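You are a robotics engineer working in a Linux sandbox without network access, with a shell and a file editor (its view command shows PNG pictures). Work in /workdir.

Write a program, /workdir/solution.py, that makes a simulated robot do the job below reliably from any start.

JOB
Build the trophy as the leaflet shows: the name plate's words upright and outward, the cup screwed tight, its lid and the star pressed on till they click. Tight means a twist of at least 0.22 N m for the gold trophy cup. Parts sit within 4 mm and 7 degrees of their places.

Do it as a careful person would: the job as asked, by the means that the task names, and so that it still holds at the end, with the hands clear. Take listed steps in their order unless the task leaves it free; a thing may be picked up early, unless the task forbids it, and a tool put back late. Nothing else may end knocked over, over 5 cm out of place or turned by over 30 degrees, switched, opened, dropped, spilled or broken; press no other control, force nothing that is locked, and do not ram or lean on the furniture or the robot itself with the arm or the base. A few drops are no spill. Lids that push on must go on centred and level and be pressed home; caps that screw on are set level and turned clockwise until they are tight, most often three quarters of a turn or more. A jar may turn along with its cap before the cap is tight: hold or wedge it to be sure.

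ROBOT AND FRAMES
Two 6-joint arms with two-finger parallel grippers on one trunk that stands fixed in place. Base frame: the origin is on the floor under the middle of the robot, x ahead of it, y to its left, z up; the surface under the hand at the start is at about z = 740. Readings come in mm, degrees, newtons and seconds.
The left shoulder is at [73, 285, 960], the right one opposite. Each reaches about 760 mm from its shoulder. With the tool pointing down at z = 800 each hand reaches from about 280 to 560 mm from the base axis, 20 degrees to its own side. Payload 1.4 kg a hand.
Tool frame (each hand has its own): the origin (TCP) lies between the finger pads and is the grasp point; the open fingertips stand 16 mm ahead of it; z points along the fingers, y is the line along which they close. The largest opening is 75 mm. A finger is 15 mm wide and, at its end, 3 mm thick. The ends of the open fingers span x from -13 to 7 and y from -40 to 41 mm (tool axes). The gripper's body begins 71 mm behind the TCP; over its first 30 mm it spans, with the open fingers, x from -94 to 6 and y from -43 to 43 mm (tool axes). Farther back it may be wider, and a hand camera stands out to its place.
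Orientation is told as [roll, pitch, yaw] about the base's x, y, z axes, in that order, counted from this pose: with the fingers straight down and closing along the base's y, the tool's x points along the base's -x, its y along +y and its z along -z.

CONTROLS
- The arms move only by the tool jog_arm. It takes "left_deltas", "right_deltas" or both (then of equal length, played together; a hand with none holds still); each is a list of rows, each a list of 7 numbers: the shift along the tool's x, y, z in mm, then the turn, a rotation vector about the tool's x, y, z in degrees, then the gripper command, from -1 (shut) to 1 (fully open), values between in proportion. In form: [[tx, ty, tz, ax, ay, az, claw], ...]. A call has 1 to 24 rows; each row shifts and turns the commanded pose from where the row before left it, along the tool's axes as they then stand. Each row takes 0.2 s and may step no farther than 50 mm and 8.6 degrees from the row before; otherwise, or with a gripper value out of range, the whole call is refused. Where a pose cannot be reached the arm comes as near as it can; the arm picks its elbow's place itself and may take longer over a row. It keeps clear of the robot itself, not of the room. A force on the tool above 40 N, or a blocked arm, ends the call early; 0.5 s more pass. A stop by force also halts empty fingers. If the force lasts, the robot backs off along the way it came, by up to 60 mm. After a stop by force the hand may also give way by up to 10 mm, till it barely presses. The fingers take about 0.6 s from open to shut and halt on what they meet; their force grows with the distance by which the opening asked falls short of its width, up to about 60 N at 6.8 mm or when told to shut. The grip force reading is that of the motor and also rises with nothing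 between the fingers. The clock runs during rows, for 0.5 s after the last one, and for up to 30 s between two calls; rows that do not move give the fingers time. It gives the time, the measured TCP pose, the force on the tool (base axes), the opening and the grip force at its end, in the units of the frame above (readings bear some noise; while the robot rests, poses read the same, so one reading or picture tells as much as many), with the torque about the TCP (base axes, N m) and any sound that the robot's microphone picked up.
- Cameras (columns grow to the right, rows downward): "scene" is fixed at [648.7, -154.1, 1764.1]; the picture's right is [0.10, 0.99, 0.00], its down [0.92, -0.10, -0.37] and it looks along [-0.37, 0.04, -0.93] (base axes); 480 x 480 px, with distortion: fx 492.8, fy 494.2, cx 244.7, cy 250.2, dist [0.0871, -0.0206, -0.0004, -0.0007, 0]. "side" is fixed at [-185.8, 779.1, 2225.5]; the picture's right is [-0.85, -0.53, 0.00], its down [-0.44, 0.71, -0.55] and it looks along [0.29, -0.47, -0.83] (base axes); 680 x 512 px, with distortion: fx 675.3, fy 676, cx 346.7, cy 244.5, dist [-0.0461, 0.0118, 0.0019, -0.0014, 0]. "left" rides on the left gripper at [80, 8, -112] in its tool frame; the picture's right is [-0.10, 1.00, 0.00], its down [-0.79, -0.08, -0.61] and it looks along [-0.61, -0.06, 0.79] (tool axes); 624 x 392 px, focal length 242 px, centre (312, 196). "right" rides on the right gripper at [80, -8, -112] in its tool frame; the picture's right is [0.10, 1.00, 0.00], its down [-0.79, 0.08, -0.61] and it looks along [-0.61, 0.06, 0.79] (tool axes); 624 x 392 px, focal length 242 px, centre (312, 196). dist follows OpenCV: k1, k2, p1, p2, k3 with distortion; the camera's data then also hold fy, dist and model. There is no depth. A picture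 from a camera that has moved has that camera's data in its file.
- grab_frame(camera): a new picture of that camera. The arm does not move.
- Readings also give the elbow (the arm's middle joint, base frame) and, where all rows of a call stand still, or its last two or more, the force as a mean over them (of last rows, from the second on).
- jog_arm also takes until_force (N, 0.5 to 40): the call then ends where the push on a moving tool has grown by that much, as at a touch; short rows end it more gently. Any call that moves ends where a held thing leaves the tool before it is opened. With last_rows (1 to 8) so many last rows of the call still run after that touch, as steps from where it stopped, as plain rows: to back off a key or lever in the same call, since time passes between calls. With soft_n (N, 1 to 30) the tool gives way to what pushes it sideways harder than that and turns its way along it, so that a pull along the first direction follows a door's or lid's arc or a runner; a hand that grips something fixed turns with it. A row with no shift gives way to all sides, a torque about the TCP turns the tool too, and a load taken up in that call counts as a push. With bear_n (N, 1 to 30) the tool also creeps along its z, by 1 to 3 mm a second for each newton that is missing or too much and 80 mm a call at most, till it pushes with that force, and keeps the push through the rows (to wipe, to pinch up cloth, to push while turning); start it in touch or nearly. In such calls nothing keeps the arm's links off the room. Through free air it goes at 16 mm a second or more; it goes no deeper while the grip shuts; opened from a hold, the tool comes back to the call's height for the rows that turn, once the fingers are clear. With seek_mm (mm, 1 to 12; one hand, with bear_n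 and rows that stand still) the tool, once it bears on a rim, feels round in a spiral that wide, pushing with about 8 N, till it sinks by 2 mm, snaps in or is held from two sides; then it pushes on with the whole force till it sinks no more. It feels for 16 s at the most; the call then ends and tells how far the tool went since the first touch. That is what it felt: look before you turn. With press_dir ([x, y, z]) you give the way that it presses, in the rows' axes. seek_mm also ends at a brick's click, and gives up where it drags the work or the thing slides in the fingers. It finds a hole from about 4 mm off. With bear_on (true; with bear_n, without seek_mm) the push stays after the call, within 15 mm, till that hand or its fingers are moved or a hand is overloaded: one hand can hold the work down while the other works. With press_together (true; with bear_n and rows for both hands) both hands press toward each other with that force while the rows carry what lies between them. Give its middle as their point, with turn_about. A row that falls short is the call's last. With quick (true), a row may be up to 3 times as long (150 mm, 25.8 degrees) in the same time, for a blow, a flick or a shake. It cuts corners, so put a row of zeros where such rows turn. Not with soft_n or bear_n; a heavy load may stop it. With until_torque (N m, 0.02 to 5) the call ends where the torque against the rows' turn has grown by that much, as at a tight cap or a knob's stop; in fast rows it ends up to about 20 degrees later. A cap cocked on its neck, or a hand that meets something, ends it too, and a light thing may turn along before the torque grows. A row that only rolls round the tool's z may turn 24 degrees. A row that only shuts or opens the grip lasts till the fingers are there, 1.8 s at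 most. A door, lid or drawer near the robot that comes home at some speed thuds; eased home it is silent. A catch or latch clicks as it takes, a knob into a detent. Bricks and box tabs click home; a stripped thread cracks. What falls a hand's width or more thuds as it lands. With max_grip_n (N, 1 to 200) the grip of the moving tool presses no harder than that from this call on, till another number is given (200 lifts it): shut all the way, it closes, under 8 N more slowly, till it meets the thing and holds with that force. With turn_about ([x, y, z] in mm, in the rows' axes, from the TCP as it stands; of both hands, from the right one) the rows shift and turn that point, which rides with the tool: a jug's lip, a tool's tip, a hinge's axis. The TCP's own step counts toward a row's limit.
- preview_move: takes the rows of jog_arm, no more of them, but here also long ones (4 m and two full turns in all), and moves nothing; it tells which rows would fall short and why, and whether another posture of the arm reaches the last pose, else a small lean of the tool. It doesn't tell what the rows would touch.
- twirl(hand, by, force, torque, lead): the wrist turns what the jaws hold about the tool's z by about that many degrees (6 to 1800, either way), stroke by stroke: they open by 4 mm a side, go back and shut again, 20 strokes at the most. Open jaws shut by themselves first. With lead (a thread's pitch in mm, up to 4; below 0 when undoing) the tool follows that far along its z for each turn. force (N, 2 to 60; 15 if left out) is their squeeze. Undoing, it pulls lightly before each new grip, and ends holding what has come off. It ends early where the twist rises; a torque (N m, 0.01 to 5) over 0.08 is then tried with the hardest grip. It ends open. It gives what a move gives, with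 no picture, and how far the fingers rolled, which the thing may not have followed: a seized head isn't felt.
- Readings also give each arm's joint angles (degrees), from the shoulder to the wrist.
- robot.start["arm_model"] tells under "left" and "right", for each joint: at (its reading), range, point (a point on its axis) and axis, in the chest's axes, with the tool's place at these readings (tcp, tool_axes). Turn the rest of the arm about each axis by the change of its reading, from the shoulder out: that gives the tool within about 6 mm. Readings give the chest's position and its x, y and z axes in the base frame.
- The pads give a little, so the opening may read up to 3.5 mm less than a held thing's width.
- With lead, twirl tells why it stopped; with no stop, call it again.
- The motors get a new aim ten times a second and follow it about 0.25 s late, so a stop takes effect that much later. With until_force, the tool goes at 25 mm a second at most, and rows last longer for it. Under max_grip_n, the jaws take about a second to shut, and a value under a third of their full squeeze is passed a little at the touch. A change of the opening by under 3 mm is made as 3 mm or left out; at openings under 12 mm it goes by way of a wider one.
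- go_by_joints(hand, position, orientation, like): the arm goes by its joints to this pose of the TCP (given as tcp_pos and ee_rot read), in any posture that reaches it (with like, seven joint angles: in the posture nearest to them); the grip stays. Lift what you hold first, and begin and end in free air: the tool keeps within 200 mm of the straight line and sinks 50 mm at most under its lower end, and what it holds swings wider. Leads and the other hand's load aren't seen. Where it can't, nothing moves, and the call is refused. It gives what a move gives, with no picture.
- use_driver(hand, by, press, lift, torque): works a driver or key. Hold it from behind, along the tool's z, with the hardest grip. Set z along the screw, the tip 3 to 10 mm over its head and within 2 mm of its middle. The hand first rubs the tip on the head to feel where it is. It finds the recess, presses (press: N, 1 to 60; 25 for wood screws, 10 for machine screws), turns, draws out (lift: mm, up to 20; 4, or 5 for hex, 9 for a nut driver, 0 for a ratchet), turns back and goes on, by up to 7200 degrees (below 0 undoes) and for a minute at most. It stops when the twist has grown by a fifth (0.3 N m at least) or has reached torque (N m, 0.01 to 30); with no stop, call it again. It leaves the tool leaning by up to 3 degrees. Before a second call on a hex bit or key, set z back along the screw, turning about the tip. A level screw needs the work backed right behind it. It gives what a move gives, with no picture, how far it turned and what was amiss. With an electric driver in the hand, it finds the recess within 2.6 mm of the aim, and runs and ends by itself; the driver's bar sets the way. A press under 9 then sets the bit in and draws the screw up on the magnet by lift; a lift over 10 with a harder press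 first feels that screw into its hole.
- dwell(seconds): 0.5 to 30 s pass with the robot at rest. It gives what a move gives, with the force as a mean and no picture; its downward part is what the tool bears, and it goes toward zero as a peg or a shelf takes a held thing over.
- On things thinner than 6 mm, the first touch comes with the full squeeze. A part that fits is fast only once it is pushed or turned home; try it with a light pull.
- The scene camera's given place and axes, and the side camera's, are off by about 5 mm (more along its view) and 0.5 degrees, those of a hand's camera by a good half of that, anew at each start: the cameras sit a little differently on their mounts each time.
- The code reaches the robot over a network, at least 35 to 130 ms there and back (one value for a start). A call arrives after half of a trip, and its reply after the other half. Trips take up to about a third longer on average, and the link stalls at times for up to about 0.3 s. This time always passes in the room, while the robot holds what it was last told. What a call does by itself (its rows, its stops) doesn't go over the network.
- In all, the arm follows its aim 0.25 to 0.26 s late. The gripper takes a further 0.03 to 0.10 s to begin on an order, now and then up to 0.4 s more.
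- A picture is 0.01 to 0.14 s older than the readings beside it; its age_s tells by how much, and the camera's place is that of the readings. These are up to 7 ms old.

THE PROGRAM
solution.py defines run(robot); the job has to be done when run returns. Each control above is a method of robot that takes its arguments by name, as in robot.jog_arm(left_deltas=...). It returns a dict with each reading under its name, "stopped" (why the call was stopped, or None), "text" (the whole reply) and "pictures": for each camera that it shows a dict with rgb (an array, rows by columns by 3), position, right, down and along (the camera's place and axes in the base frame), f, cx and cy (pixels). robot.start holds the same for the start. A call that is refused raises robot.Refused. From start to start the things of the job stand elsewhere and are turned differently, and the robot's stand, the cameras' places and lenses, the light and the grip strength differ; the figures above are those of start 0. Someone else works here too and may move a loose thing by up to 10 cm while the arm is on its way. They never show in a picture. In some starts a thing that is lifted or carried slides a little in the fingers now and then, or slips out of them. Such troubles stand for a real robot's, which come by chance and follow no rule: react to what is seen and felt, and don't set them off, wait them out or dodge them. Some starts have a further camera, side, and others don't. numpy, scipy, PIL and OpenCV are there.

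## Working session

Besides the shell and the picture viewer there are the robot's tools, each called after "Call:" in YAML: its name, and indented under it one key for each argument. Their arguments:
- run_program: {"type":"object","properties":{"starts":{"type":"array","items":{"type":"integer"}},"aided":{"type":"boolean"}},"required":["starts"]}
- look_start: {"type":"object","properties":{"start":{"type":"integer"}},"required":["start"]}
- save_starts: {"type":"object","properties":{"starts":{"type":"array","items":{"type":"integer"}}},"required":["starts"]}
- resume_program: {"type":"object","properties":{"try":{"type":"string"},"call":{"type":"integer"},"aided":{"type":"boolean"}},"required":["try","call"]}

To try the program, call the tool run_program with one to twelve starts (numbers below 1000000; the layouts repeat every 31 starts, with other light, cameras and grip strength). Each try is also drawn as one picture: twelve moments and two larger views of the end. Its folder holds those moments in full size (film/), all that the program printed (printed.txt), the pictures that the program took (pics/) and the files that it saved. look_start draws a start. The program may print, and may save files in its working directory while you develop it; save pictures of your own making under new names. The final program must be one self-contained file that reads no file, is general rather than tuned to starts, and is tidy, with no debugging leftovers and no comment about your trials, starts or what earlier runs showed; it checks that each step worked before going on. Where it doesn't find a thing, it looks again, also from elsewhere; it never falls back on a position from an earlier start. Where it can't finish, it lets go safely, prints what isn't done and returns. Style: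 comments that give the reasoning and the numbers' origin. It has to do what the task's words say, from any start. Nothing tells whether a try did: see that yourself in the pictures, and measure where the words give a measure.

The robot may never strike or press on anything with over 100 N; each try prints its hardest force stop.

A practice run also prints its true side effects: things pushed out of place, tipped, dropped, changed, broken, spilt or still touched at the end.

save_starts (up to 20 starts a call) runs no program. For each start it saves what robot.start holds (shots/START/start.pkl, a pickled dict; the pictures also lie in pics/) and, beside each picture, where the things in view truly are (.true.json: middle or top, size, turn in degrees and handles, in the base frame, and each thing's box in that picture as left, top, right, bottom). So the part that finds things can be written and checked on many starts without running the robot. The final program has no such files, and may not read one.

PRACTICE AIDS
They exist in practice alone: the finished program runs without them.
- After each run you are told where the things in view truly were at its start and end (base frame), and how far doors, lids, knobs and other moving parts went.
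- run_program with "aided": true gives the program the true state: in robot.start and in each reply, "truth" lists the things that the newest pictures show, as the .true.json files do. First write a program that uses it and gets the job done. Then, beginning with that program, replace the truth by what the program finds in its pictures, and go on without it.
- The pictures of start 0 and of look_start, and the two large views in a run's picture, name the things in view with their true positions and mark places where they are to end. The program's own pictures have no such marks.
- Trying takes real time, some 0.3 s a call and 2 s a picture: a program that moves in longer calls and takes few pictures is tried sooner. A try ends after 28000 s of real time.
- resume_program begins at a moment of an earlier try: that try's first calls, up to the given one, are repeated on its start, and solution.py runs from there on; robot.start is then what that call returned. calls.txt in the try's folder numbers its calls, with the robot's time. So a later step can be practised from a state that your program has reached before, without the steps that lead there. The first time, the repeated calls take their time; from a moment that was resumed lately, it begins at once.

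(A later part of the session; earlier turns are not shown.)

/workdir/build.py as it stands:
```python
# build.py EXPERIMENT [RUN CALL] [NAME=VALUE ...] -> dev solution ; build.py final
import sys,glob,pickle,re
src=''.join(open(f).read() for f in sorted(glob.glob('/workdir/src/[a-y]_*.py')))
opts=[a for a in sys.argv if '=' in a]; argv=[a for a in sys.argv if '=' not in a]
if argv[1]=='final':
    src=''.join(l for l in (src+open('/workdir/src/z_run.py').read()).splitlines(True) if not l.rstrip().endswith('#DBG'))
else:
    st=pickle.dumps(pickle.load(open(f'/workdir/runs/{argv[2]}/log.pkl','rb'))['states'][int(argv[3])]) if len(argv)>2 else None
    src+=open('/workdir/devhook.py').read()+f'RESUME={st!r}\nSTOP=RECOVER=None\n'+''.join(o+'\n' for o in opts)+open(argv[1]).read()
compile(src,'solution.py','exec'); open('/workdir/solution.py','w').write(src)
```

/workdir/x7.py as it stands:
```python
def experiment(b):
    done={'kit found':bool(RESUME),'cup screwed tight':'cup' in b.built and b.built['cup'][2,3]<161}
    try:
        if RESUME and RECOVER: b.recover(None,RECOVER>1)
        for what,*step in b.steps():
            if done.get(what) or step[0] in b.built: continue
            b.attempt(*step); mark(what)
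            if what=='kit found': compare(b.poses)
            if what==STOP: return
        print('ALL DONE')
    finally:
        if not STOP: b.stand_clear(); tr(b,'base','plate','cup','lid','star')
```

```bash
cd /workdir && cat src/i_hands.py
```

```text
# ---------------------------------------------------------------------------------------------
# Fetching things and setting them down.
# ---------------------------------------------------------------------------------------------

ANY_WAY = np.arange(0, 360, 15)


class Grip:
    """How the pads meet a part.

    height: on the z axis of a frame in the part. ahead: of the TCP. width: of the part there.
    squeeze: in N. floor: the fingertips' least height. spins, leans: the tool's turns about
    that axis and from it. price: counts against this grip in planning.
    """

    def __init__(self, height, ahead, width, squeeze, floor, spins=ANY_WAY, leans=np.arange(0, 360, 5), frame=np.eye(4), price=0):
        self.width, self.squeeze, self.floor, self.frame, self.price = width, squeeze, floor, frame, price
        self.pads, self.opening = carry(frame, height * Z), min(width + 24, 75)
        pad = shift(0.45 * ahead - 4, 0, ahead)         # on the finger's slanting middle line
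        tools = frame @ shift(height * Z) @ turn(Z, spins)[:, None] @ turn(Y, -np.array(leans)) @ DOWN @ inverse(pad)
        self.tools = tools.reshape(-1, 4, 4)

    def tools_for(self, pose):
        """The tool's poses on a part at that pose, with the fingers pointing down and clear of the table."""
        tools, frame = pose @ self.tools, pose @ self.frame
        # The jaws close level, but round a part that lies on its side they may turn by 30 degrees.
        standing = frame[2, 2] > 0.9
        tools = tools[(abs(tools[..., 2, 1]) < (0.06 if abs(frame[2, 2]) > 0.9 else 0.51)) & (tools[..., 2, 2] < -0.45)]
        lowest = fingertip_height(tools) - abs(tools[..., 2, 1]) * self.opening / 2
        return shift(np.maximum((frame[2, 3] + self.floor if standing else TABLE - 1.5) - lowest, 0)[:, None] * Z) @ tools


def by_foot(height, ahead, width):
    """A grip on a toppled part, from its side or from below, that leaves its head free for the other hand."""
    return Grip(height, ahead, width, 40, 0, np.r_[-30:31:15, 150:211:15], np.arange(65, 296, 10))


def across_star(x, y, spin, width):
    """A grip on the lying star, at that place from its middle."""
    return Grip(5, 9, width, 25, -1.5, [spin, spin + 180], frame=inverse(STAR_LYING) @ shift(x, y, 0))


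# The base is carried by what is still bare of its rod, and at last by the cup.
# The plate is best held by its ends, where the camera sees its face; its leans keep the hand off the rod.
# The star's grips: to put it in, to hold it out by its lower points, and four more to move it.
GRIPS = {'base': [*(Grip(125, 0, 6, 60, floor) for floor in (62, 134, 162)), Grip(214, 2, 55.2, 60, 180, leans=[-15, 0, 15])],
         'plate': [Grip(33, 9, 62, 50, 27, [90], np.arange(40, 65, 5)), Grip(33, 14, 62, 50, 0, [90, 270], np.r_[75:106:5, 255:286:5]),
                   Grip(33, 9, 2, 50, 27, [0, 180], np.r_[-50:-10:5, 60], price=10)],
         'drum': [Grip(9, 9, 55.7, 40, 1), by_foot(7, 9, 55.7)],
         'dish': [Grip(4, 10, 53.6, 40, -1.5), by_foot(4, 9, 53.6)],
         'column': [Grip(60, 0, 39.1, 30, 20), by_foot(12, 4, 39.1)],
         'top': [Grip(10, 9, 47.7, 40, 1), by_foot(9, 9, 47.7)],
         'stem': [Grip(26, 4, 24, 40, 6), by_foot(2, 5, 32)],
         'cup': [Grip(54, 2, 55.2, 40, 20), by_foot(34, 4, 53)],
         'lid': [Grip(26, 8, 15.8, 40, 19), by_foot(7.4, 8, 56)],
         'star': [Grip(35.9, 5, 36.1, 60, 0, [90], [22]), across_star(0, 16, 90, 22.3), across_star(0, -5.8, 90, 36.1),
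                  across_star(0, 5.6, 0, 49), across_star(3.5, 4.9, 54, 36.1), across_star(-3.5, 4.9, -54, 36.1)]}
FINGERTIP = np.array([[x, 0, FINGER[-1][0], 1] for x in FINGER[-1][1:3]])
BASE_WEIGHT = 8.0                               # N, as the arm felt it

# A way to move a thing: the arm, its grip, the tool's pose in the thing's frame, and where to.
Plan = namedtuple('Plan', 'cost arm grip tool target')


def leaning(tools):
    """The angles by which tools lean from pointing straight down."""
    return np.degrees(np.arccos(np.clip(-tools[..., 2, 2], -1, 1)))


def fingertip_height(tools):
    return (tools[..., 2, :] @ FINGERTIP.T).min(-1)


def backed(tools, top):
    """The tool poses drawn back along their own axes, till the fingertips are 22 mm over that height."""
    length = np.clip((top + 22 - fingertip_height(tools)) / np.maximum(-tools[..., 2, 2], 0.1), 35, 110)
    return tools @ shift(-length[..., None] * Z)


def all_ways(spots, rest=np.eye(4)):
    """Poses on these spots, in every heading."""
    return (shift(spots)[:, None] @ turn(Z, ANY_WAY) @ rest).reshape(-1, 4, 4)


def crowding(arm, tools, opening, other_tool, other_opening):
    """How awkwardly near to the other hand each of these tool poses brings an arm's hand."""
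    own, theirs = (S[S[:, 3] > 0] for S in (hand_spheres(arm.side, opening), hand_spheres(-arm.side, other_opening)))
    centres = carry(other_tool, theirs[:, :3])
    gap = np.array([(cdist(carry(tool, own[:, :3]), centres) - own[:, 3:] - theirs[:, 3]).min() for tool in tools])
    return np.where(gap > 25, (np.maximum(70 - gap, 0) / 15) ** 2, np.inf)


class Handler(Bench):
    def strain(self, arm, stages, opening, skip):
        """How awkward it is to lead the tool through these stages (each an array of poses); inf if it can't."""
        q = arm.rig.joints(np.array(stages))
        spare = leeway(q).min(0)
        cost = np.full(len(spare), np.inf)
        q, spare, able = q[:, spare > 1.5], spare[spare > 1.5], spare > 1.5
        if able.any():
            gap = self.room.clearance(arm, q, opening, skip=(*skip, 'other arm'), floor=False).min(0)
            cost[able] = (np.maximum(14 - spare, 0) / 5) ** 2 + ((q[0, :, 4] - 90) / 30) ** 2 + (q[0, :, 5] / 80) ** 2 + \
                np.where(gap > 1, (np.maximum(15 - gap, 0) / 7) ** 2, np.inf)
            # The robot's shelf shouldn't come between the camera and what the fingers hold.
            eye, aim = (place(np.array(stages)[:, able] @ T) for T in (arm.rig.mount, shift(25 * Z)))
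            share = np.clip((eye - SHELF)[..., 2] / np.maximum(eye - aim, 1)[..., 2], 0, 1)
            cost[able] += (np.maximum(SHELF[0] + 20 - (eye[..., 0] + share * (aim - eye)[..., 0]).min(0), 0) / 8) ** 2
        return cost

    @staticmethod
    def company(name):
        """The obstacles that a hand has to come near in taking a thing."""
        return {'base': ('base', 'rod'), 'plate': ('plate', 'stand')}.get(name, (name,))

    def grasps(self, name, arms, grips):
        """For each arm and grip: the tool's poses in the thing's frame, and how awkward each is to take."""
        for arm, grip in itertools.product(arms, grips):
            if arm.held == name and arm.grip is grip:
                yield arm, grip, inverse(arm.hold)[None], np.zeros(1)
            elif name in self.poses and not arm.held and len(tools := grip.tools_for(self.poses[name])):
                stages = [tools, backed(tools, self.top(name)), shift(20 * Z) @ tools]
                taking = grip.price + self.strain(arm, stages, grip.opening, self.company(name))
                yield arm, grip, inverse(self.poses[name]) @ tools[taking < np.inf], taking[taking < np.inf]

    def plan(self, name, targets, prices=0.0, rises=(0, 30), skip=(), lean=60, grasps=None):
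        """The easiest way to take a thing and bring it to one of the target poses, each with its price.

        rises: the heights over a target through which it has to pass. lean: the most that the tool
        may lean from the vertical there. Returns None if there is no way.
        """
        best = Plan(np.inf, *[None] * 4)
        grips = [GRIPS[name][len(set(self.built) & {'column', 'stem', 'cup'})]] if name == 'base' else GRIPS[name]
        for arm, grip, tools, taking in self.grasps(name, self.arms, grips) if grasps is None else grasps:
            leans = np.degrees(np.arccos(np.clip(-targets[:, 2, :3] @ tools[:, :3, 2].T, -1, 1)))
            # A first sieve: the wrist can't be farther from the shoulder than the arm is long.
            spans = cdist(place(inverse(targets) @ shift(shoulder(arm.side))), place(tools @ shift(-44, 0, -240)))
            least = np.where((leans <= lean + 1) & (spans < 545), np.reshape(prices, (-1, 1)) + taking + (leans / 25) ** 2, np.inf)
            order = np.argsort(least, axis=None)
            for first in range(0, min(len(order), 40000), 500):
                m, n = np.unravel_index(order[first:first + 500], least.shape)
                if least[m[0], n[0]] >= best.cost:
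                    break
                ends = targets[m] @ tools[n]
                stages = [shift(rise * Z) @ ends for rise in rises] + [shift(rises[0] * Z) @ ends @ shift(-50 * Z)]
                cost = least[m, n] + self.strain(arm, stages, grip.opening, (*self.company(name), *skip))
                k = cost.argmin()
                if cost[k] < best.cost:
                    best = Plan(cost[k], arm, grip, tools[n[k]], targets[m[k]])
        return best if best.arm else None

    def close_on(self, arm, name, grip, pose, goal):
        """Shuts the jaws on a thing at that pose, with the tool at the goal."""
        if norm(place(arm.pose) - place(goal)) > 2.5:
            arm.nudge(goal, free=False)
        width = arm.shut(grip.squeeze)
        print('    shut', name, width, place(arm.pose) - place(goal), rotvec(arm.pose @ inverse(goal)))  #DBG
        # The pads give by up to 3.5 mm.
        if not max(grip.width - 4.5, 0.5) < width < grip.width + 2.5:
            self.let_go(arm, carry(pose, self.model(name).points)[:, 2].max())
            raise Trouble(f'the fingers did not close on the {name} as they should')
        hold = inverse(arm.pose) @ pose
        arm.held, arm.grip = name, grip
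        arm.hold = arm.first_hold = shift(-carry(hold, grip.pads)[1] * Y) @ hold

    def fetch(self, name, plan):
        """Looks at the thing from close by, takes it, and lifts it clear."""
        arm = plan.arm
        self.park(arm.other)
        if arm.held == name:
            return
        arm.open(plan.grip.opening)
        self.travel(arm, backed(self.poses[name] @ plan.tool, self.top(name)))
        pose = self.locate(arm, name)
        goal = pose @ plan.tool
        arm.settle(backed(goal, self.top(name)), tries=1)
        # The last mm go straight down: fingertips that meet the table stay where they meet it.
        near = shift(8 * Z) @ goal @ shift(-5 * Z)
        arm.line(near)
        arm.settle(near, tries=2)
        arm.line(near, shift(5 * Z) @ goal, goal, pace=3, free=False)
        if name == 'plate' and self.lies(name):
            arm.press(7)                        # or the fingertips would ride up over its 2 mm
        self.close_on(arm, name, plan.grip, pose, goal)
        self.note(name, None)
        self.lost_at = place(pose)
        arm.push = BASE_WEIGHT * Z * (name == 'base')
        arm.line(shift(20 * Z) @ arm.pose, pace=6)
        self.observe(arm)

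    def withdraw(self, arm, goal):
        """Moves the tool straight toward a pose, as far as the arm reaches and keeps off the robot itself."""
        poses = np.array([between(arm.pose, goal, part) for part in np.linspace(0, 1, 11)])
        q = arm.rig.joints(poses)
        centres, radii = self.room.body(arm, np.nan_to_num(q), arm.opening)
        gap = (self.room.own_gap(arm, np.nan_to_num(q), centres) - radii)[:, :-8].min(1)
        reached = np.cumprod((leeway(q) > min(leeway(arm.q) - 0.5, 1)) & (gap > min(gap[0] - 1, 3))).sum()
        if reached > 1:
            arm.line(poses[reached - 1])

    def let_go(self, arm, top):
        """Opens the fingers and draws them back till they are over that height."""
        arm.open(arm.opening + 20)
        self.withdraw(arm, backed(arm.pose, top))
        if fingertip_height(arm.pose) < top + 10:
            self.withdraw(arm, shift((top + 20 - fingertip_height(arm.pose)) * Z) @ arm.pose)

    def set_down(self, arm, target):
        name, goal = arm.held, target @ inverse(arm.hold)
        self.travel(arm, shift(25 * Z) @ goal)
        self.observe(arm)
        # If the thing has shifted in the fingers, the table will turn it back; only its height matters.
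        planned, lowest = (carry(pose, self.model(name).points)[:, 2].min() for pose in (target, goal @ arm.hold))
        goal = shift((planned - lowest) * Z) @ goal
        arm.settle(shift(8 * Z) @ goal, tries=1)
        arm.line(shift(-2 * Z) @ goal, pace=3, free=False)
        if arm.push.any():
            arm.press(0)
        if name == 'star':
            target = shift(*carry(target, MODELS[name].middle)[:2], TABLE) @ turn(Z, heading(target[:3, 2]) + 90) @ STAR_LYING
        self.note(name, target)
        self.let_go(arm, self.top(name))
        self.locate(arm, name)

    def free_spots(self, name, radius):
        """Places on the table with room for a thing of that radius, and the room to spare at each."""
        spots = np.dstack([self.room.centres, np.full(Room.CELLS, TABLE)])[::2, ::2].reshape(-1, 3)
        skip = (name, 'rod') if name == 'base' else (name,)
        spare = np.minimum(self.room.gap(spots, skip), 3 * (self.room.lookup(self.room.table, spots) - radius) + radius) - radius
        return spots[spare > 15], spare[spare > 15]

    def put_away(self, arm):
        """Sets the held thing down on the nearest free spot, the way it was picked up."""
        name, arm.hold = arm.held, arm.first_hold
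        spots, spare = self.free_spots(name, 66 if name == 'base' else 32)
        prices = norm((spots - place(arm.pose))[:, :2], axis=1) / 50 + (np.maximum(60 - spare, 0) / 20) ** 2
        self.lay(name, spots, prices)

    def relay(self, name, arms):
        """Moves a part to where these arms have it at hand."""
        spots, spare = self.free_spots(name, 32)
        radii = np.array([norm((spots - shoulder(arm.side))[:, :2], axis=1) for arm in arms])
        self.lay(name, spots, (((radii - 400) / 50) ** 2).mean(0) + (np.maximum(80 - spare, 0) / 20) ** 2)

    def lay(self, name, spots, prices):
        """Moves a thing to the best of these spots."""
        rests, grip = [resting(name)], next((arm.grip for arm in self.arms if arm.held == name), None)
        if grip is GRIPS['star'][0]:
            # Held along its axis, the star is stood on its peg at a slant, from which it sinks flat.
            rests = [shift(0, STAR_MIDDLE, 3) @ turn(X, 52) @ turn(Z, 180)]
        elif name == 'plate' and grip in GRIPS[name][::2]:
            rests = [np.eye(4)]
        elif name in TILTS and (grip is GRIPS[name][1] or self.lies(name)):
            rests = toppled(name)
        targets = np.concatenate([all_ways(spots, rest) for rest in rests])
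        self.move(name, targets, np.tile(np.repeat(prices, len(ANY_WAY)), len(rests)))

    def move(self, name, targets, prices=0.0):
        plan = self.plan(name, targets, prices)
        if plan is None:
            raise Trouble(f'there is no way to move the {name}')
        print('  move', name, plan.arm.name, round(plan.cost, 1), place(plan.target), heading(plan.target[:3, 0]), angle(plan.tool[:3, 2], -Z))  #DBG
        self.fetch(name, plan)
        self.set_down(plan.arm, plan.target)

    def meetings(self, name, taker, takes):
        """Yields plans for the other hand to hold a part out, each with one of the taker's poses on the part."""
        giver = taker.other
        spots = np.mgrid[280:461:60, -120:121:80, 900:1061:80].reshape(3, -1).T
        wrists = (turn(X, np.arange(-60, 61, 20))[:, None] @ turn(Z, np.arange(-90, 91, 30))).reshape(-1, 4, 4)
        tools = np.array([facing(taker.side, spot, np.arange(10, 91, 20)) for spot in spots])
        tools = (tools[..., None, :, :] @ wrists).reshape(-1, 4, 4)
        prices = self.strain(taker, [tools, tools @ shift(-70 * Z)], 60, ()) + (leaning(tools) / 25) ** 2
        tools, prices = tools[prices < 30], prices[prices < 30]
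        grasps = self.grasps(name, [giver], [giver.grip if giver.held else GRIPS[name][1]])
        for take, (_, grip, own, taking) in itertools.product(takes, grasps):
            # The star's points leave so little to hold that it has to be taken in an easy, well measured posture.
            if len(own) and (name != 'star' or taking.min() < 4):
                grasp = giver, grip, own, taking + crowding(giver, own, grip.width, take, GRIPS[name][0].opening)
                if plan := self.plan(name, tools @ inverse(take), prices, (0,), lean=120, grasps=[grasp]):
                    yield plan, take

    def hand_over(self, name, takers, flip=np.eye(4)):
        """Gets a part into one of these hands in the grip for putting it in, and returns that hand.

        A lying part can only be picked up from its side, but has to be put in along its axis. So the
        other hand picks it up and holds it out. flip: takes the part as if it were turned by that.
        """
        grip = GRIPS[name][0]
        takes = flip @ grip.tools[leaning(grip.tools) < 56]
        if name in ROUND:
            takes = takes[(leaning(takes) < 1) & (abs(takes[:, 0, 1]) > 0.999)]     # across the jaws that hold it
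        for _ in range(3):
            options = [option for taker in takers for option in self.meetings(name, taker, takes)]
            if options:
                break
            self.relay(name, [taker.other for taker in takers])
        else:
            raise Trouble(f'the {name} cannot be held out')
        plan, take = min(options, key=lambda option: option[0].cost)
        giver, taker = plan.arm, plan.arm.other
        print('  pass', round(plan.cost, 1), place(plan.target), giver.rig.joints(plan.target @ plan.tool), taker.rig.joints(plan.target @ take))  #DBG
        self.fetch(name, plan)
        mark('fetched')  #DBG
        self.travel(giver, plan.target @ inverse(giver.hold))
        self.observe(giver)
        taker.open(grip.opening)
        pose = giver.pose @ giver.hold
        self.lost_at = place(pose)
        self.travel(taker, pose @ take @ shift(-70 * Z))
        mark('met')  #DBG
        for back in (35, 12):
            pose = self.sight_held_out(taker, pose)
            taker.settle(pose @ take @ shift(-back * Z), tries=2)
        taker.line(pose @ take, pace=4)
        self.close_on(taker, name, grip, pose @ flip, pose @ take)
        giver.open(giver.opening + 12)
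        self.withdraw(giver, giver.pose @ shift(-60 * Z))
        self.park(giver)
        giver.open(75)
        self.observe(taker)
        return taker

    def regrip_plate(self):
        """Passes the plate from hand to hand till it is held by its upper corners, its words toward the camera."""
        words = 0
        for _ in range(5):
            # Each pass changes the edge that is held and, unless the words are merely upside down, the face.
            flip = about(MODELS['plate'].middle, turn(Y if words else X, 180))
            words = self.read_plate(self.hand_over('plate', [arm.other for arm in self.arms if arm.held] or self.arms, flip))
            if words > 0:
                return
        raise Trouble('the words on the plate cannot be made out')

    @staticmethod
    def sight_held_out(taker, guess):
        """The pose of the part in the other hand, from a picture of the taker's camera."""
        view, giver = taker.look(), taker.other
        hand = fingers(giver.opening, 1).moved(guess @ inverse(giver.hold))
        fit = view.fit(MODELS[giver.held], guess, (4, 4, 4, 2, 2, 2), 14, hand)
        print('    held out', round(fit.support, 2), place(inverse(guess) @ fit.pose), rotvec(inverse(guess) @ fit.pose))  #DBG
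        if fit.support < 0.45:
            giver.unsure = True
            raise Trouble(f'the {giver.held} is not seen in the other hand')
        return fit.pose

    def retreat(self, arm):
        """Takes a hand up out of harm's way, with what it still holds."""
        arm.resync()
        if arm.held and abs(arm.opening - arm.width) > min(0.5 * arm.width, 5):
            self.lost_at = place(arm.pose)
            arm.open(75)
        if arm.held == 'base':
            arm.push = BASE_WEIGHT * Z
            return self.put_away(arm)
        if not arm.held and arm.claw < 1:
            self.let_go(arm, TABLE)
        lowest = carry(arm.pose, self.load(arm))[:, 2].min() if arm.held else fingertip_height(arm.pose)
        over = self.top('base') if norm((place(arm.pose) - place(self.poses.get('base', DOWN)))[:2]) < 60 else TABLE + ROD_TIP
        if lowest < over + 20:
            self.withdraw(arm, shift((over + 25 - lowest) * Z) @ arm.pose)
        if not arm.held:
            arm.open(75)

    def recover(self, part, again):
        """After a mishap: finds out afresh where everything is. If it isn't the first, the part is found or taken anew."""
        for arm in self.arms:
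            self.retreat(arm)
        if again and part in self.poses and part != 'plate':
            self.lost_at = place(self.poses.pop(part))
        self.take_stock()
        doubtful = [arm for arm in self.arms if arm.held and (arm.unsure or again)]
        for arm in self.arms:
            arm.unsure = False
        for arm in doubtful:
            if arm.held == 'plate':
                self.regrip_plate()
            else:
                self.put_away(arm)
```

```bash
cd /workdir && cat src/j_job.py src/z_run.py
```

```text
# ---------------------------------------------------------------------------------------------
# The job.
# ---------------------------------------------------------------------------------------------

CUP_TURNING = Grip(54, 2, 55.2, 60, 20, np.arange(0, -360, -10), [0])


class Job(Handler):
    def __init__(self, robot):
        super().__init__(robot)
        self.turned, self.twists = 0, []        # how far the cup has been turned, and the twists read on the way

    def near_arm(self):
        return min(self.arms, key=self.radius)

    def radius(self, arm):
        return norm((place(self.poses['base']) - shoulder(arm.side))[:2])

    def site_prices(self, spots):
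        """How ill each spot suits the building: cup, lid and star need an upright tool high over it."""
        prices = []
        for arm in self.arms:
            radius = norm((spots - shoulder(arm.side))[:, :2], axis=1)
            far = sum(norm((place(T) - shoulder(arm.side))[:2]) > 570 for name, T in self.poses.items() if name in ROUND)
            prices.append(((radius - 285) / 35) ** 2 + 0.7 * far)
        return np.min(prices, 0)

    def plate_plan(self):
        return self.plan('plate', self.poses['base'][None] @ SEATS['plate'], rises=(0, 45), skip=('base',))

    def site_for_plate(self):
        """A pose for the base in which the plate can be brought to its holder, if possible on a good site."""
        here = self.poses['base']
        spots, spare = self.free_spots('base', 66)
        # Should the base be shifted while one hand holds the plate, the other has to be able to reach it.
        farthest = np.max([norm((spots - shoulder(arm.side))[:, :2], axis=1) for arm in self.arms], 0)
        prices = np.minimum(self.site_prices(spots), 12) + (np.maximum(90 - spare, 0) / 30) ** 2 + \
            np.minimum((np.maximum(farthest - 520, 0) / 25) ** 2, 20)
        try:
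            for patience in range(20):
                self.note('base', None)
                wish = self.plan('plate', all_ways(spots, SEATS['plate']), np.repeat(prices, len(ANY_WAY)), (0, 45))
                if wish is None:
                    break
                site = wish.target @ inverse(SEATS['plate'])
                self.note('base', site)
                fitting = self.plate_plan()
                self.note('base', here)
                moving = self.plan('base', site @ turn(Z, ANY_WAY))
                if fitting and moving and fitting.cost < wish.cost + 2 and moving.cost < 4 + patience:
                    return site
                prices[norm(spots - place(site), axis=1) < 70] += 5
        finally:
            self.note('base', here)
        return None

    def turn_base_for_plate(self):
        """Moves and turns the base, unless the plate can easily be put in as it stands."""
        plan = self.plate_plan()
        if plan and plan.cost < (8 if plan.arm.held else 5 + plan.grip.price) and norm(place(plan.target) - shoulder(plan.arm.side)) < 560:
            return
        site = self.site_for_plate()
        for _ in range(0 if site is None else 2):
            self.move('base', site @ turn(Z, ANY_WAY), 30 * (ANY_WAY > 0))
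            if norm(rotvec(site @ inverse(self.poses['base']))) < 10:
                break

    def ensure_site(self):
        """Keeps the base where an arm can finish the trophy, with room for it to wander in the screwing."""
        slack = 35 if 'stem' in self.built else 15 * ('drum' in self.built)
        for _ in range(3):
            if 220 - slack < self.radius(self.near_arm()) < 345 + slack:
                return
            spots, spare = self.free_spots('base', 66)
            prices = self.site_prices(spots) + (np.maximum(70 - spare, 0) / 30) ** 2
            self.move('base', all_ways(spots), np.repeat(prices, len(ANY_WAY)))

    # --- Feeling a part in ---------------------------------------------------------------------

    def lead(self, arm, *poses, pace=2):
        """Leads the held part through these poses; where it can't follow, it presses with 0.5 N a mm."""
        arm.line(*(pose @ inverse(arm.hold) for pose in poses), pace=pace, free=False)

    def present(self, arm, pose):
        """Brings the held part's underside as exactly as can be to that pose, in free air."""
        arm.settle(pose @ inverse(arm.hold), place(arm.hold))

    def slot_plate(self, arm, seat, side):
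        """Feeds the plate into its slot, first the lower corner on that side. Tells whether it went in.

        The slot has well under a mm of play, but its back is the block's face, which stands from
        18 mm (the rails' tops) to 25 mm over the seat: each corner in turn is leant on that.
        """
        corner = np.array([31.0 * side, 1, 0])

        def pose(out, back, up, dip, lead):
            return seat @ shift(side * out, back, up) @ about(corner, turn(Z, side * lead) @ turn(Y, side * dip) @ turn(X, 1.5))

        def reached():
            return (carry(inverse(seat) @ arm.pose @ arm.hold, corner) - corner) * [side, 1, 1]

        def back_out():
            self.lead(arm, pose(-2.5, min(reached()[1], 0) - 1, 28, 3, 0), pace=4)
            return False

        for _ in range(3):
            self.present(arm, pose(-2.5, -4, 22, 6, 2))
            if 20.3 < reached()[2] < 23.5:
                break
        print('    before', reached())  #DBG
        self.lead(arm, pose(-2.5, 2.5, 22, 6, 2))
        face = reached()[1]
        print('    leant', reached(), arm.force)  #DBG
        if not -2.3 < face < 3.3:
            return back_out()
        # Down the face, then along it till the corner meets the end of the slot.
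        self.lead(arm, pose(-2.5, face + 1.5, 21, 6, 2), pose(-2.5, face + 1.5, 14.5, 6, 2), pose(5, face + 1.5, 14.5, 6, 2))
        end = reached()[0]
        print('    corner', reached(), arm.force)  #DBG
        if end > 3.5 or reached()[2] > 16.3:
            return back_out()
        self.lead(arm, pose(end + 1, face + 1, 14.5, 6, 2), pose(end + 1, face + 1, 14.5, 6, -2), pose(end, face + 1, 8, 2, -1.5))
        print('    both', reached(), arm.force)  #DBG
        if place(inverse(seat) @ arm.pose @ arm.hold)[2] > 13.5:
            return back_out()
        self.lead(arm, seat @ shift(*reached()[:2] * [side, 1], 0), pace=3)
        print('    home', reached(), arm.force)  #DBG
        return reached()[2] < 4 or back_out()

    def insert_plate(self):
        if self.lies('plate'):
            self.regrip_plate()
        self.turn_base_for_plate()
        mark('base')  #DBG
        plan = self.plate_plan()
        if plan is None:
            raise Trouble('there is no way to bring the plate to its holder')
        arm = plan.arm
        self.fetch('plate', plan)
        self.travel(arm, shift(45 * Z) @ self.poses['base'] @ SEATS['plate'] @ inverse(arm.hold))
        mark('hover')  #DBG
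        # Taken by its faces, straight from the stand, the plate is seen edge on and can't be read.
        if arm.grip.width > 2 and self.read_plate(arm) < 1:
            arm.unsure = True
            raise Trouble('the plate is held the wrong way round')
        for side in (1, -1) * 3:
            self.present(arm, self.locate(arm, 'base') @ SEATS['plate'] @ shift(0, -5, 30))
            seat = self.locate(arm, 'base') @ SEATS['plate']
            if self.plate_plan() is None:
                raise Trouble('the plate has shifted in the fingers')
            if self.slot_plate(arm, seat, side):
                return self.release(arm, SEATS['plate'])
        raise Trouble('the plate does not go into its holder')

    def release(self, arm, seat):
        """Lets go of the held part on the trophy, and checks that it has come to that seat, if need be from all sides."""
        name, self.lost_at = arm.held, place(self.poses['base'] @ seat)
        top = max(self.top('base'), carry(arm.pose @ arm.hold, MODELS[name].points)[:, 2].max())
        self.let_go(arm, top)
        self.room.posts[name] = [(*self.lost_at[:2], 30, top)]
        views = itertools.chain([self.observe(arm)], self.circle_round(arm, self.lost_at))
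        if not any(self.seated(view, name, seat) for view in views):
            raise Trouble(f'the {name} is not seen on its seat')
        self.build(name, seat)

    def find_hole(self, arm, entry):
        """Taps the held part down lightly here and there round the entry pose, till it sinks in.

        Returns the pose at which it entered. The holes have about 1 mm of play, and the arm lands
        about as far from its aim; so each tap goes where the odds are best after the misses so far.
        """
        def offset():
            return place(arm.pose @ arm.hold) - place(entry)

        def tap(aim, level):
            self.present(arm, shift(*aim, level + 4.5) @ entry)
            before = offset()
            self.lead(arm, shift(*aim, level - 4.5) @ entry, pace=2.5)
            print('    tap', aim, before, offset(), arm.force)  #DBG
            return before, offset()

        # A first tap beside the hole tells the height at which the part is stopped.
        aim = 5 * arm.pose[:2, 1]
        touch = tap(aim, 0)[1]
        level, drift = touch[2] - 0.5, 0.4 * (touch[:2] - aim)
        # A picture errs mostly along its line of sight, so that height also tells where the hole is;
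        # what is left is mostly within 1.5 mm, but at times 4 mm.
        sight = place(entry) - place(arm.rig.camera(arm.q))
        grid = np.moveaxis(np.mgrid[-6:6.01:0.25, -6:6.01:0.25], 0, -1)
        odds = (1 + (norm(grid - 0.6 * level * sight[:2] / sight[2], axis=2) / 1.5) ** 2) ** -2
        for _ in range(32):
            aim = grid[np.unravel_index(cv2.GaussianBlur(odds, (0, 0), 3).argmax(), odds.shape)] - drift
            before, touch = tap(aim, level)
            middle = (before + touch)[:2] / 2
            if touch[2] < level - 1.3:
                self.lead(arm, shift(*middle, level - 7) @ entry)
                print('    deeper', offset(), arm.force)  #DBG
                if offset()[2] < level - 3:
                    return shift(*middle, level) @ entry
            level += 0.4 * (touch[2] - level)
            drift += 0.3 * (touch[:2] - aim - drift)
            for spot in (middle, touch[:2]):
                odds *= 1 - 0.65 * np.exp(-norm(grid - spot, axis=2) ** 2)
        arm.unsure = True
        raise Trouble(f'the {arm.held} does not go in')

    def lower(self, arm, entry, way):
        """Leads the held part that far down from the entry pose, in stages, so that nothing is forced."""
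        def depth():
            return (place(entry) - place(arm.pose @ arm.hold))[2]

        def sinks(stage, aside):
            goal = min(depth() + stage, way)
            self.lead(arm, shift(aside - (goal + 1) * Z) @ entry, pace=stage / 3)
            print('    lower', aside[:2], goal, place(arm.pose @ arm.hold) - place(entry), arm.force)  #DBG
            return depth() > goal - 2 - stage / 5

        # Parts tend to catch 15 to 21 mm under the rod's tip; they are then lifted and tried a little aside.
        for aside in np.vstack([np.zeros(3), circle(1.2, 0, 4), circle(2, 0, 6), circle(3, 0, 6)]):
            if aside.any():
                self.lead(arm, shift(aside + (2 - depth()) * Z) @ entry)
            while sinks(6, aside):
                if depth() > min(way - 3.2, 26):
                    while depth() < way - 5.2 and sinks(16, np.zeros(3)):
                        pass
                    return
        raise Trouble(f'the {arm.held} is caught on the way down')

    def bring(self, name, height, lean, spins=ANY_WAY):
        """Fetches a part, by way of a nearer spot if need be, and holds it over the trophy."""
        for relays in range(5):
            # Farther out than 430 mm an arm stops too unsurely to find a hole.
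            near = self.near_arm()
            grasps = self.grasps(name, [arm for arm in self.arms if arm is near or self.radius(arm) < 430], GRIPS[name][:1])
            entries = self.poses['base'] @ shift(height * Z) @ turn(Z, np.array(spins))
            plan = self.plan(name, entries, rises=(0, 25, -10), skip=('base', 'rod'), lean=lean, grasps=grasps)
            # An awkward posture is also a less well measured one, so a second handling pays.
            if plan and (plan.cost < 4 or relays or plan.arm.held):
                break
            if self.lies(name):
                self.hand_over(name, [near] if name == 'star' else self.arms)
            else:
                self.relay(name, [near])
        else:
            raise Trouble(f'the {name} cannot be brought to the trophy')
        arm = plan.arm
        print('  bring', name, arm.name, round(plan.cost, 1), round(angle(plan.tool[:3, 2], -Z)), round(self.radius(arm)))  #DBG
        self.fetch(name, plan)
        self.travel(arm, shift(25 * Z) @ plan.target @ inverse(arm.hold))
        entry = inverse(self.poses['base']) @ plan.target
        self.present(arm, shift(10 * Z) @ self.over(arm, entry))
        return arm, self.over(arm, entry)

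    def over(self, arm, entry):
        """A pose given in the base's frame, placed by a fresh picture of the trophy."""
        point = carry(self.locate(arm, 'base'), place(entry))
        return at(point, self.poses['base'] @ entry)

    def thread(self, name):
        self.ensure_site()
        arm, entry = self.bring(name, ROD_TIP, 25)
        mark('over ' + name)  #DBG
        if name == 'column':
            # It is wide enough to go over the rod unaided, but has to find the dish, whose rim is 8 mm high.
            rim = SEATS[name][2, 3] + 8
            self.lead(arm, shift((rim + 10 - ROD_TIP) * Z) @ entry, pace=8)
            entry, way = self.find_hole(arm, at(carry(self.locate(arm, 'base'), rim * Z), entry)), 8
        else:
            # Down the rod to the seat, or till the rod's tip is 8 mm from the palm.
            entry = self.find_hole(arm, entry)
            tool = entry @ inverse(arm.hold)
            way = min(ROD_TIP - SEATS[name][2, 3], (carry(inverse(tool), place(entry))[2] + 63) / -tool[2, 2])
        self.lower(arm, entry, way)
        self.release(arm, SEATS[name])

    # --- The cup, its lid and the star ---------------------------------------------------------

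    def place_cup(self):
        self.ensure_site()
        arm, entry = self.bring('cup', ROD_TIP, 25)
        mark('over cup')  #DBG
        self.find_hole(arm, entry)
        self.release(arm, self.seat('cup'))

    def best_stroke(self):
        """The arm, and the tool's poses in the cup's frame, for the longest clockwise turn up to 180 degrees."""
        cup = self.poses['base'] @ self.built['cup']
        tools = CUP_TURNING.tools_for(cup)
        best = (-np.inf,)
        for arm in self.arms:
            cost = self.strain(arm, [tools, shift(3 * Z) @ tools], 75, ('base', 'rod'))
            for first, length in itertools.product(range(36), range(5, 20)):
                span = (first + np.arange(length)) % 36
                best = max(best, ((3 - cost[span]).sum(), arm, inverse(cup) @ tools[span]), key=lambda option: option[0])
        if len(best) == 1:
            raise Trouble('the cup is out of reach for turning')
        return best[1:]

    def screw_cup(self):
        """Turns the cup, stroke by stroke, till the twist is well over 0.22 N m.

        The base would turn along at 0.15 N m, so the hand bears down on it meanwhile. It then slips
        at about 0.5 N m, which also keeps the thread from being forced.
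        """
        arm, tools = self.best_stroke()
        self.park(arm.other)
        arm.open(75)
        self.travel(arm, backed(self.poses['base'] @ self.built['cup'] @ tools[0], self.top('base')))
        twists, base, limit = self.twists, self.poses['base'], self.turned + 360 * (THREAD + 3)
        while self.turned < limit:
            cup = self.take_cup(arm, at(place(self.locate(arm, 'base')), base), tools[0])
            for first in range(0, len(tools) - 1, 3):
                goals = cup @ tools[first:first + 4]
                arm.push = -(12 if self.turned < 360 * (THREAD - 1) else 18) * Z
                arm.line(*goals, pace=12, free=False)
                self.turned += 10 * (len(goals) - 1)
                twists.append(arm.read('torque')[2])
                # The first turn is loose, so it shows what the joints' friction adds to the reading.
                tight = min(twists[-2:]) - np.median(twists[:12]) > 0.3
                print('    twist', self.turned, twists[-1], round((arm.command - arm.motors)[5], 1), arm.force, place(arm.pose) - place(goals[-1]))  #DBG
                # A base that walks round one of its corners drags the hand aside, and would tip.
                if tight or norm((place(arm.pose) - place(goals[-1]))[:2]) > 7.5:
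                    break
            arm.press(0)
            arm.open(75)
            self.built['cup'] = shift(max(THREAD - self.turned / 360, 0) * Z) @ SEATS['cup']
            if tight:
                return self.let_go(arm, self.top('base'))
            arm.line(*shift((place(arm.pose) - place(goals[-1])) * [1, 1, 0]) @ cup @ tools[:first + 4][::-1], pace=15)
        raise Trouble('the cup does not come tight')

    def press_home(self, arm, name):
        """Bears down harder and harder till the click is heard."""
        for newtons in range(10, 56, 5):
            if 'snap' not in arm.heard:
                arm.press(newtons)
                print('    press', newtons, arm.force, place(arm.pose), arm.heard)  #DBG
        arm.press(0)
        if 'snap' not in arm.heard:
            raise Trouble(f'the {name} does not click')
        self.clicked.add(name)

    def fit_lid(self):
        self.face_arm()
        arm, entry = self.bring('lid', SEATS['lid'][2, 3] + 6, 15)
        mark('over lid')  #DBG
        arm.heard = ''
        self.find_hole(arm, entry)
        self.press_home(arm, 'lid')
        self.release(arm, SEATS['lid'])

    def face_arm(self):
        """Turns the trophy by its cup, clockwise, till the plate faces the nearer arm or away from it."""
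        for _ in range(4):
            self.ensure_site()
            arm = self.near_arm()
            self.read_heading(arm)
            base = self.poses['base']
            degrees = (heading(base[:3, 1]) - heading(place(base) - shoulder(arm.side)) + 30) % 180 - 30
            if degrees < 30:
                return
            turner, tools = self.best_stroke()
            spare = max(len(tools) - round(degrees / 10) - 1, 0)
            tools = tools[spare // 2:len(tools) - (spare + 1) // 2]
            self.park(turner.other)
            if turner.held:
                self.put_away(turner)
            turner.open(75)
            self.travel(turner, backed(base @ self.built['cup'] @ tools[0], self.top('base')))
            cup = self.take_cup(turner, self.locate(turner, 'base'), tools[0])
            turner.line(*cup @ tools, pace=8, free=False)
            self.let_go(turner, self.top('base'))
        raise Trouble('the trophy does not turn')

    def take_cup(self, arm, base, tool):
        """Shuts the jaws on the cup's rim. Returns the cup's pose, at the height at which the hand has come to rest."""
        cup = base @ self.built['cup']
        arm.settle(cup @ tool)
        if abs(arm.shut(CUP_TURNING.squeeze) - CUP_TURNING.width + 1) > 3:
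            raise Trouble('the fingers did not close on the cup as they should')
        return shift((arm.pose - cup @ tool)[2, 3] * Z) @ cup

    def fit_star(self):
        self.face_arm()
        arm, entry = self.bring('star', SEATS['star'][2, 3] + 8, 34, [0, 180])
        mark('over star')  #DBG
        arm.heard = ''
        entry = self.find_hole(arm, entry)
        self.press_home(arm, 'star')
        self.release(arm, at(place(SEATS['star']), inverse(self.poses['base']) @ entry))

    def attempt(self, part, step, *arguments):
        """Does a step; after a mishap it takes stock and, unless its part is in place by then, begins again."""
        for tries in range(8):
            try:
                if tries and self.poses:
                    self.recover(part, tries > 1)
                if part not in self.built:
                    step(*arguments)
                return
            except (Trouble, self.link.robot.Refused) as trouble:
                print(f'Mishap: {trouble}.')
                print(' ' + '>'.join(f.name for f in traceback.extract_tb(sys.exc_info()[2])[1:])); tr(self, *TT); mark('mishap')  #DBG
        raise Trouble('too many mishaps')

    def steps(self):
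        """What the leaflet asks, in its order: (what is then done, the part that it adds, the step, its arguments)."""
        return [('kit found', None, self.survey),
                ('name plate put in', 'plate', self.insert_plate),
                *((f'{name} put on', name, self.thread, name) for name in ('drum', 'dish', 'column', 'top', 'stem')),
                ('cup put on', 'cup', self.place_cup),
                ('cup screwed tight', None, self.screw_cup),
                ('lid pressed on', 'lid', self.fit_lid),
                ('star pressed on', 'star', self.fit_star)]

    def stand_clear(self):
        """Sets down whatever is still held, and takes both hands away."""
        for arm in self.arms:
            for action in (self.retreat, lambda arm: arm.held and self.put_away(arm), self.park):
                try:
                    action(arm)
                except (Trouble, self.link.robot.Refused) as trouble:
                    print(f'Mishap: {trouble}.')


def run(robot):
    job = Job(robot)
    steps = job.steps()
    try:
        while steps:
            job.attempt(*steps[0][1:])
            print(f'Done: {steps.pop(0)[0]}.')
    except Trouble as trouble:
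        print(f'Giving up, {trouble}. Not done: {"; ".join(step[0] for step in steps)}.')
    finally:
        job.stand_clear()
```

```bash
cd /workdir && cat devhook.py && python build.py x7.py
```

```text
import sys, pickle, time, traceback
np.set_printoptions(precision=2,suppress=True,linewidth=170)
TN={'trophy base':'base','parts stand':'stand','white marble drum':'drum','gold column dish':'dish','blue column':'column','silver column top':'top','gold cup stem':'stem','gold trophy cup':'cup','gold cup lid':'lid','red star':'star','silver name plate':'plate'}
TT={}; LOG=[]; CALLS=[0]; B=[None]
class Spy:
    def __init__(s,robot): s.robot=robot; s.start=robot.start; s.Refused=robot.Refused; s.note(robot.start)
    def note(s,r):
        for t in r.get('truth') or []: TT[TN.get(t['name'],t['name'])]=t
    def __getattr__(s,k):
        def f(**kw):
            CALLS[0]+=1; r=getattr(s.robot,k)(**kw); s.note(r)
            if k=='grab_frame':
                b=B[0]; arm=next((a for a in b.arms if a.name==kw['camera']),None)
                LOG.append(dict(call=CALLS[0],cam=kw['camera'],g=r,r=b.link.reply,q=arm.q if arm else None,held=arm.held if arm else None,hold=arm.hold if arm else None,poses=dict(b.poses),built=dict(b.built)))
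            elif k!='preview_move':
                ex=[l for l in r['text'].split('\n') if l and 'joints allow a turn' not in l and not l.startswith(('left_','right_','chest','clock','stopped: None','stops'))]
                if ex: print('   call',CALLS[0],ex)
            return r
        return f
def compare(poses):
    A=[];Bb=[];N=[]
    for k,t in TT.items():
        if k in poses:
            m=MODELS['stand' if k=='rack' else k].middle; A.append(carry(poses[k],m)[:2]); Bb.append(t['centre'][:2]); N.append((k,t))
    if len(A)<2: return
    A=np.array(A);Bb=np.array(Bb); a,b=A-A.mean(0),Bb-Bb.mean(0); th=np.degrees(np.arctan2((a[:,0]*b[:,1]-a[:,1]*b[:,0]).sum(),(a*b).sum())); e=a@turn(Z,th)[:2,:2].T-b
    print('  frame',A.mean(0)-Bb.mean(0),round(th,2),'scale',round(100*(norm(a)/norm(b)-1),2),'missing',set(KIT)-set(poses)-{'rack'},' '.join(f"{k}:{norm(x):.1f}"+(f"/{wrap(heading(poses[k][:3,0])+th-t['yaw']):.0f}" if k in SYMMETRY else '') for (k,t),x in zip(N,e)))
def state(b):
    return dict(poses=dict(b.poses),built=dict(b.built),clicked=set(b.clicked),lost=b.lost_at,maps=(b.room.walls,b.room.boards,b.room.table),arms=[{k:v for k,v in a.__dict__.items() if k not in('link','rig','other','grip')}|dict(errors=a.rig.errors,mount=a.rig.mount,gi=GRIPS[a.held].index(a.grip) if a.held else None) for a in b.arms],TT=dict(TT),call=CALLS[0])
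def restore(b,st):
    b.built=st['built'] if isinstance(st['built'],dict) else {n:SEATS[n] for n in st['built']}; b.room.walls,b.room.boards,b.room.table=st['maps']; TT.update(st['TT']); CALLS[0]=st['call']; b.clicked=st.get('clicked',set()); b.lost_at=st.get('lost',b.lost_at)
    for a,d in zip(b.arms,st['arms']):
        d=dict(d); a.rig.errors=d.pop('errors'); a.rig.mount=d.pop('mount'); gi=d.pop('gi',0); a.__dict__.update(d); a.grip=GRIPS[a.held][gi] if a.held else None
    for n,p in st['poses'].items(): b.note(n,p)
STATES={}
MOVES=[]
_follow=Arm.follow
def _traced(a,path,free=True,rest=1):
    q0,b0=a.q,a.bias.copy()
    try: _follow(a,path,free,rest)
    finally: MOVES.append(dict(call=CALLS[0],arm=a.name,q0=q0,path=np.array(path),free=free,bias=b0,cmd=a.command.copy(),trim=a.push.copy(),q=a.q,motors=a.motors,err=place(a.pose)-place(a.rig.tool(np.array(path[-1]))),F=a.force,held=a.held,who=traceback.extract_stack()[-2].name))
Arm.follow=_traced
_print=print; DBG=open('dbg.txt','w')
def print(*a,**k):
    _print(f'[{CALLS[0]}]',*a,file=DBG,flush=True)
    if not str(a[0]).startswith((' ','--','Mishap','A view')): _print(*a,**k)
def mark(tag): STATES[CALLS[0]]=pickle.loads(pickle.dumps(state(B[0]))); print(f'-- {tag} call {CALLS[0]} clock {B[0].link.reply["clock"]} cpu {time.process_time():.0f}')
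def run(robot):
    spy=Spy(robot); b=B[0]=(Job if 'Job' in globals() else Bench)(spy)
    try:
        if RESUME: restore(b,pickle.loads(RESUME))
        experiment(b)
    except Exception: print(' '+traceback.format_exc()); print('>'.join(f.name for f in traceback.extract_tb(sys.exc_info()[2])[1:]),repr(sys.exc_info()[1]))
    finally:
        pickle.dump(dict(log=LOG,moves=MOVES,states=STATES,end=state(b)),open('log.pkl','wb'))
def tr(b,*names):
    if not TT: return
    b.link.robot.grab_frame(camera='scene')
    print('  truth',' | '.join(f"{n} {TT[n]['centre']} y{TT[n]['yaw']:.0f} t{TT[n].get('tilt')}" for n in names if n in TT))
```

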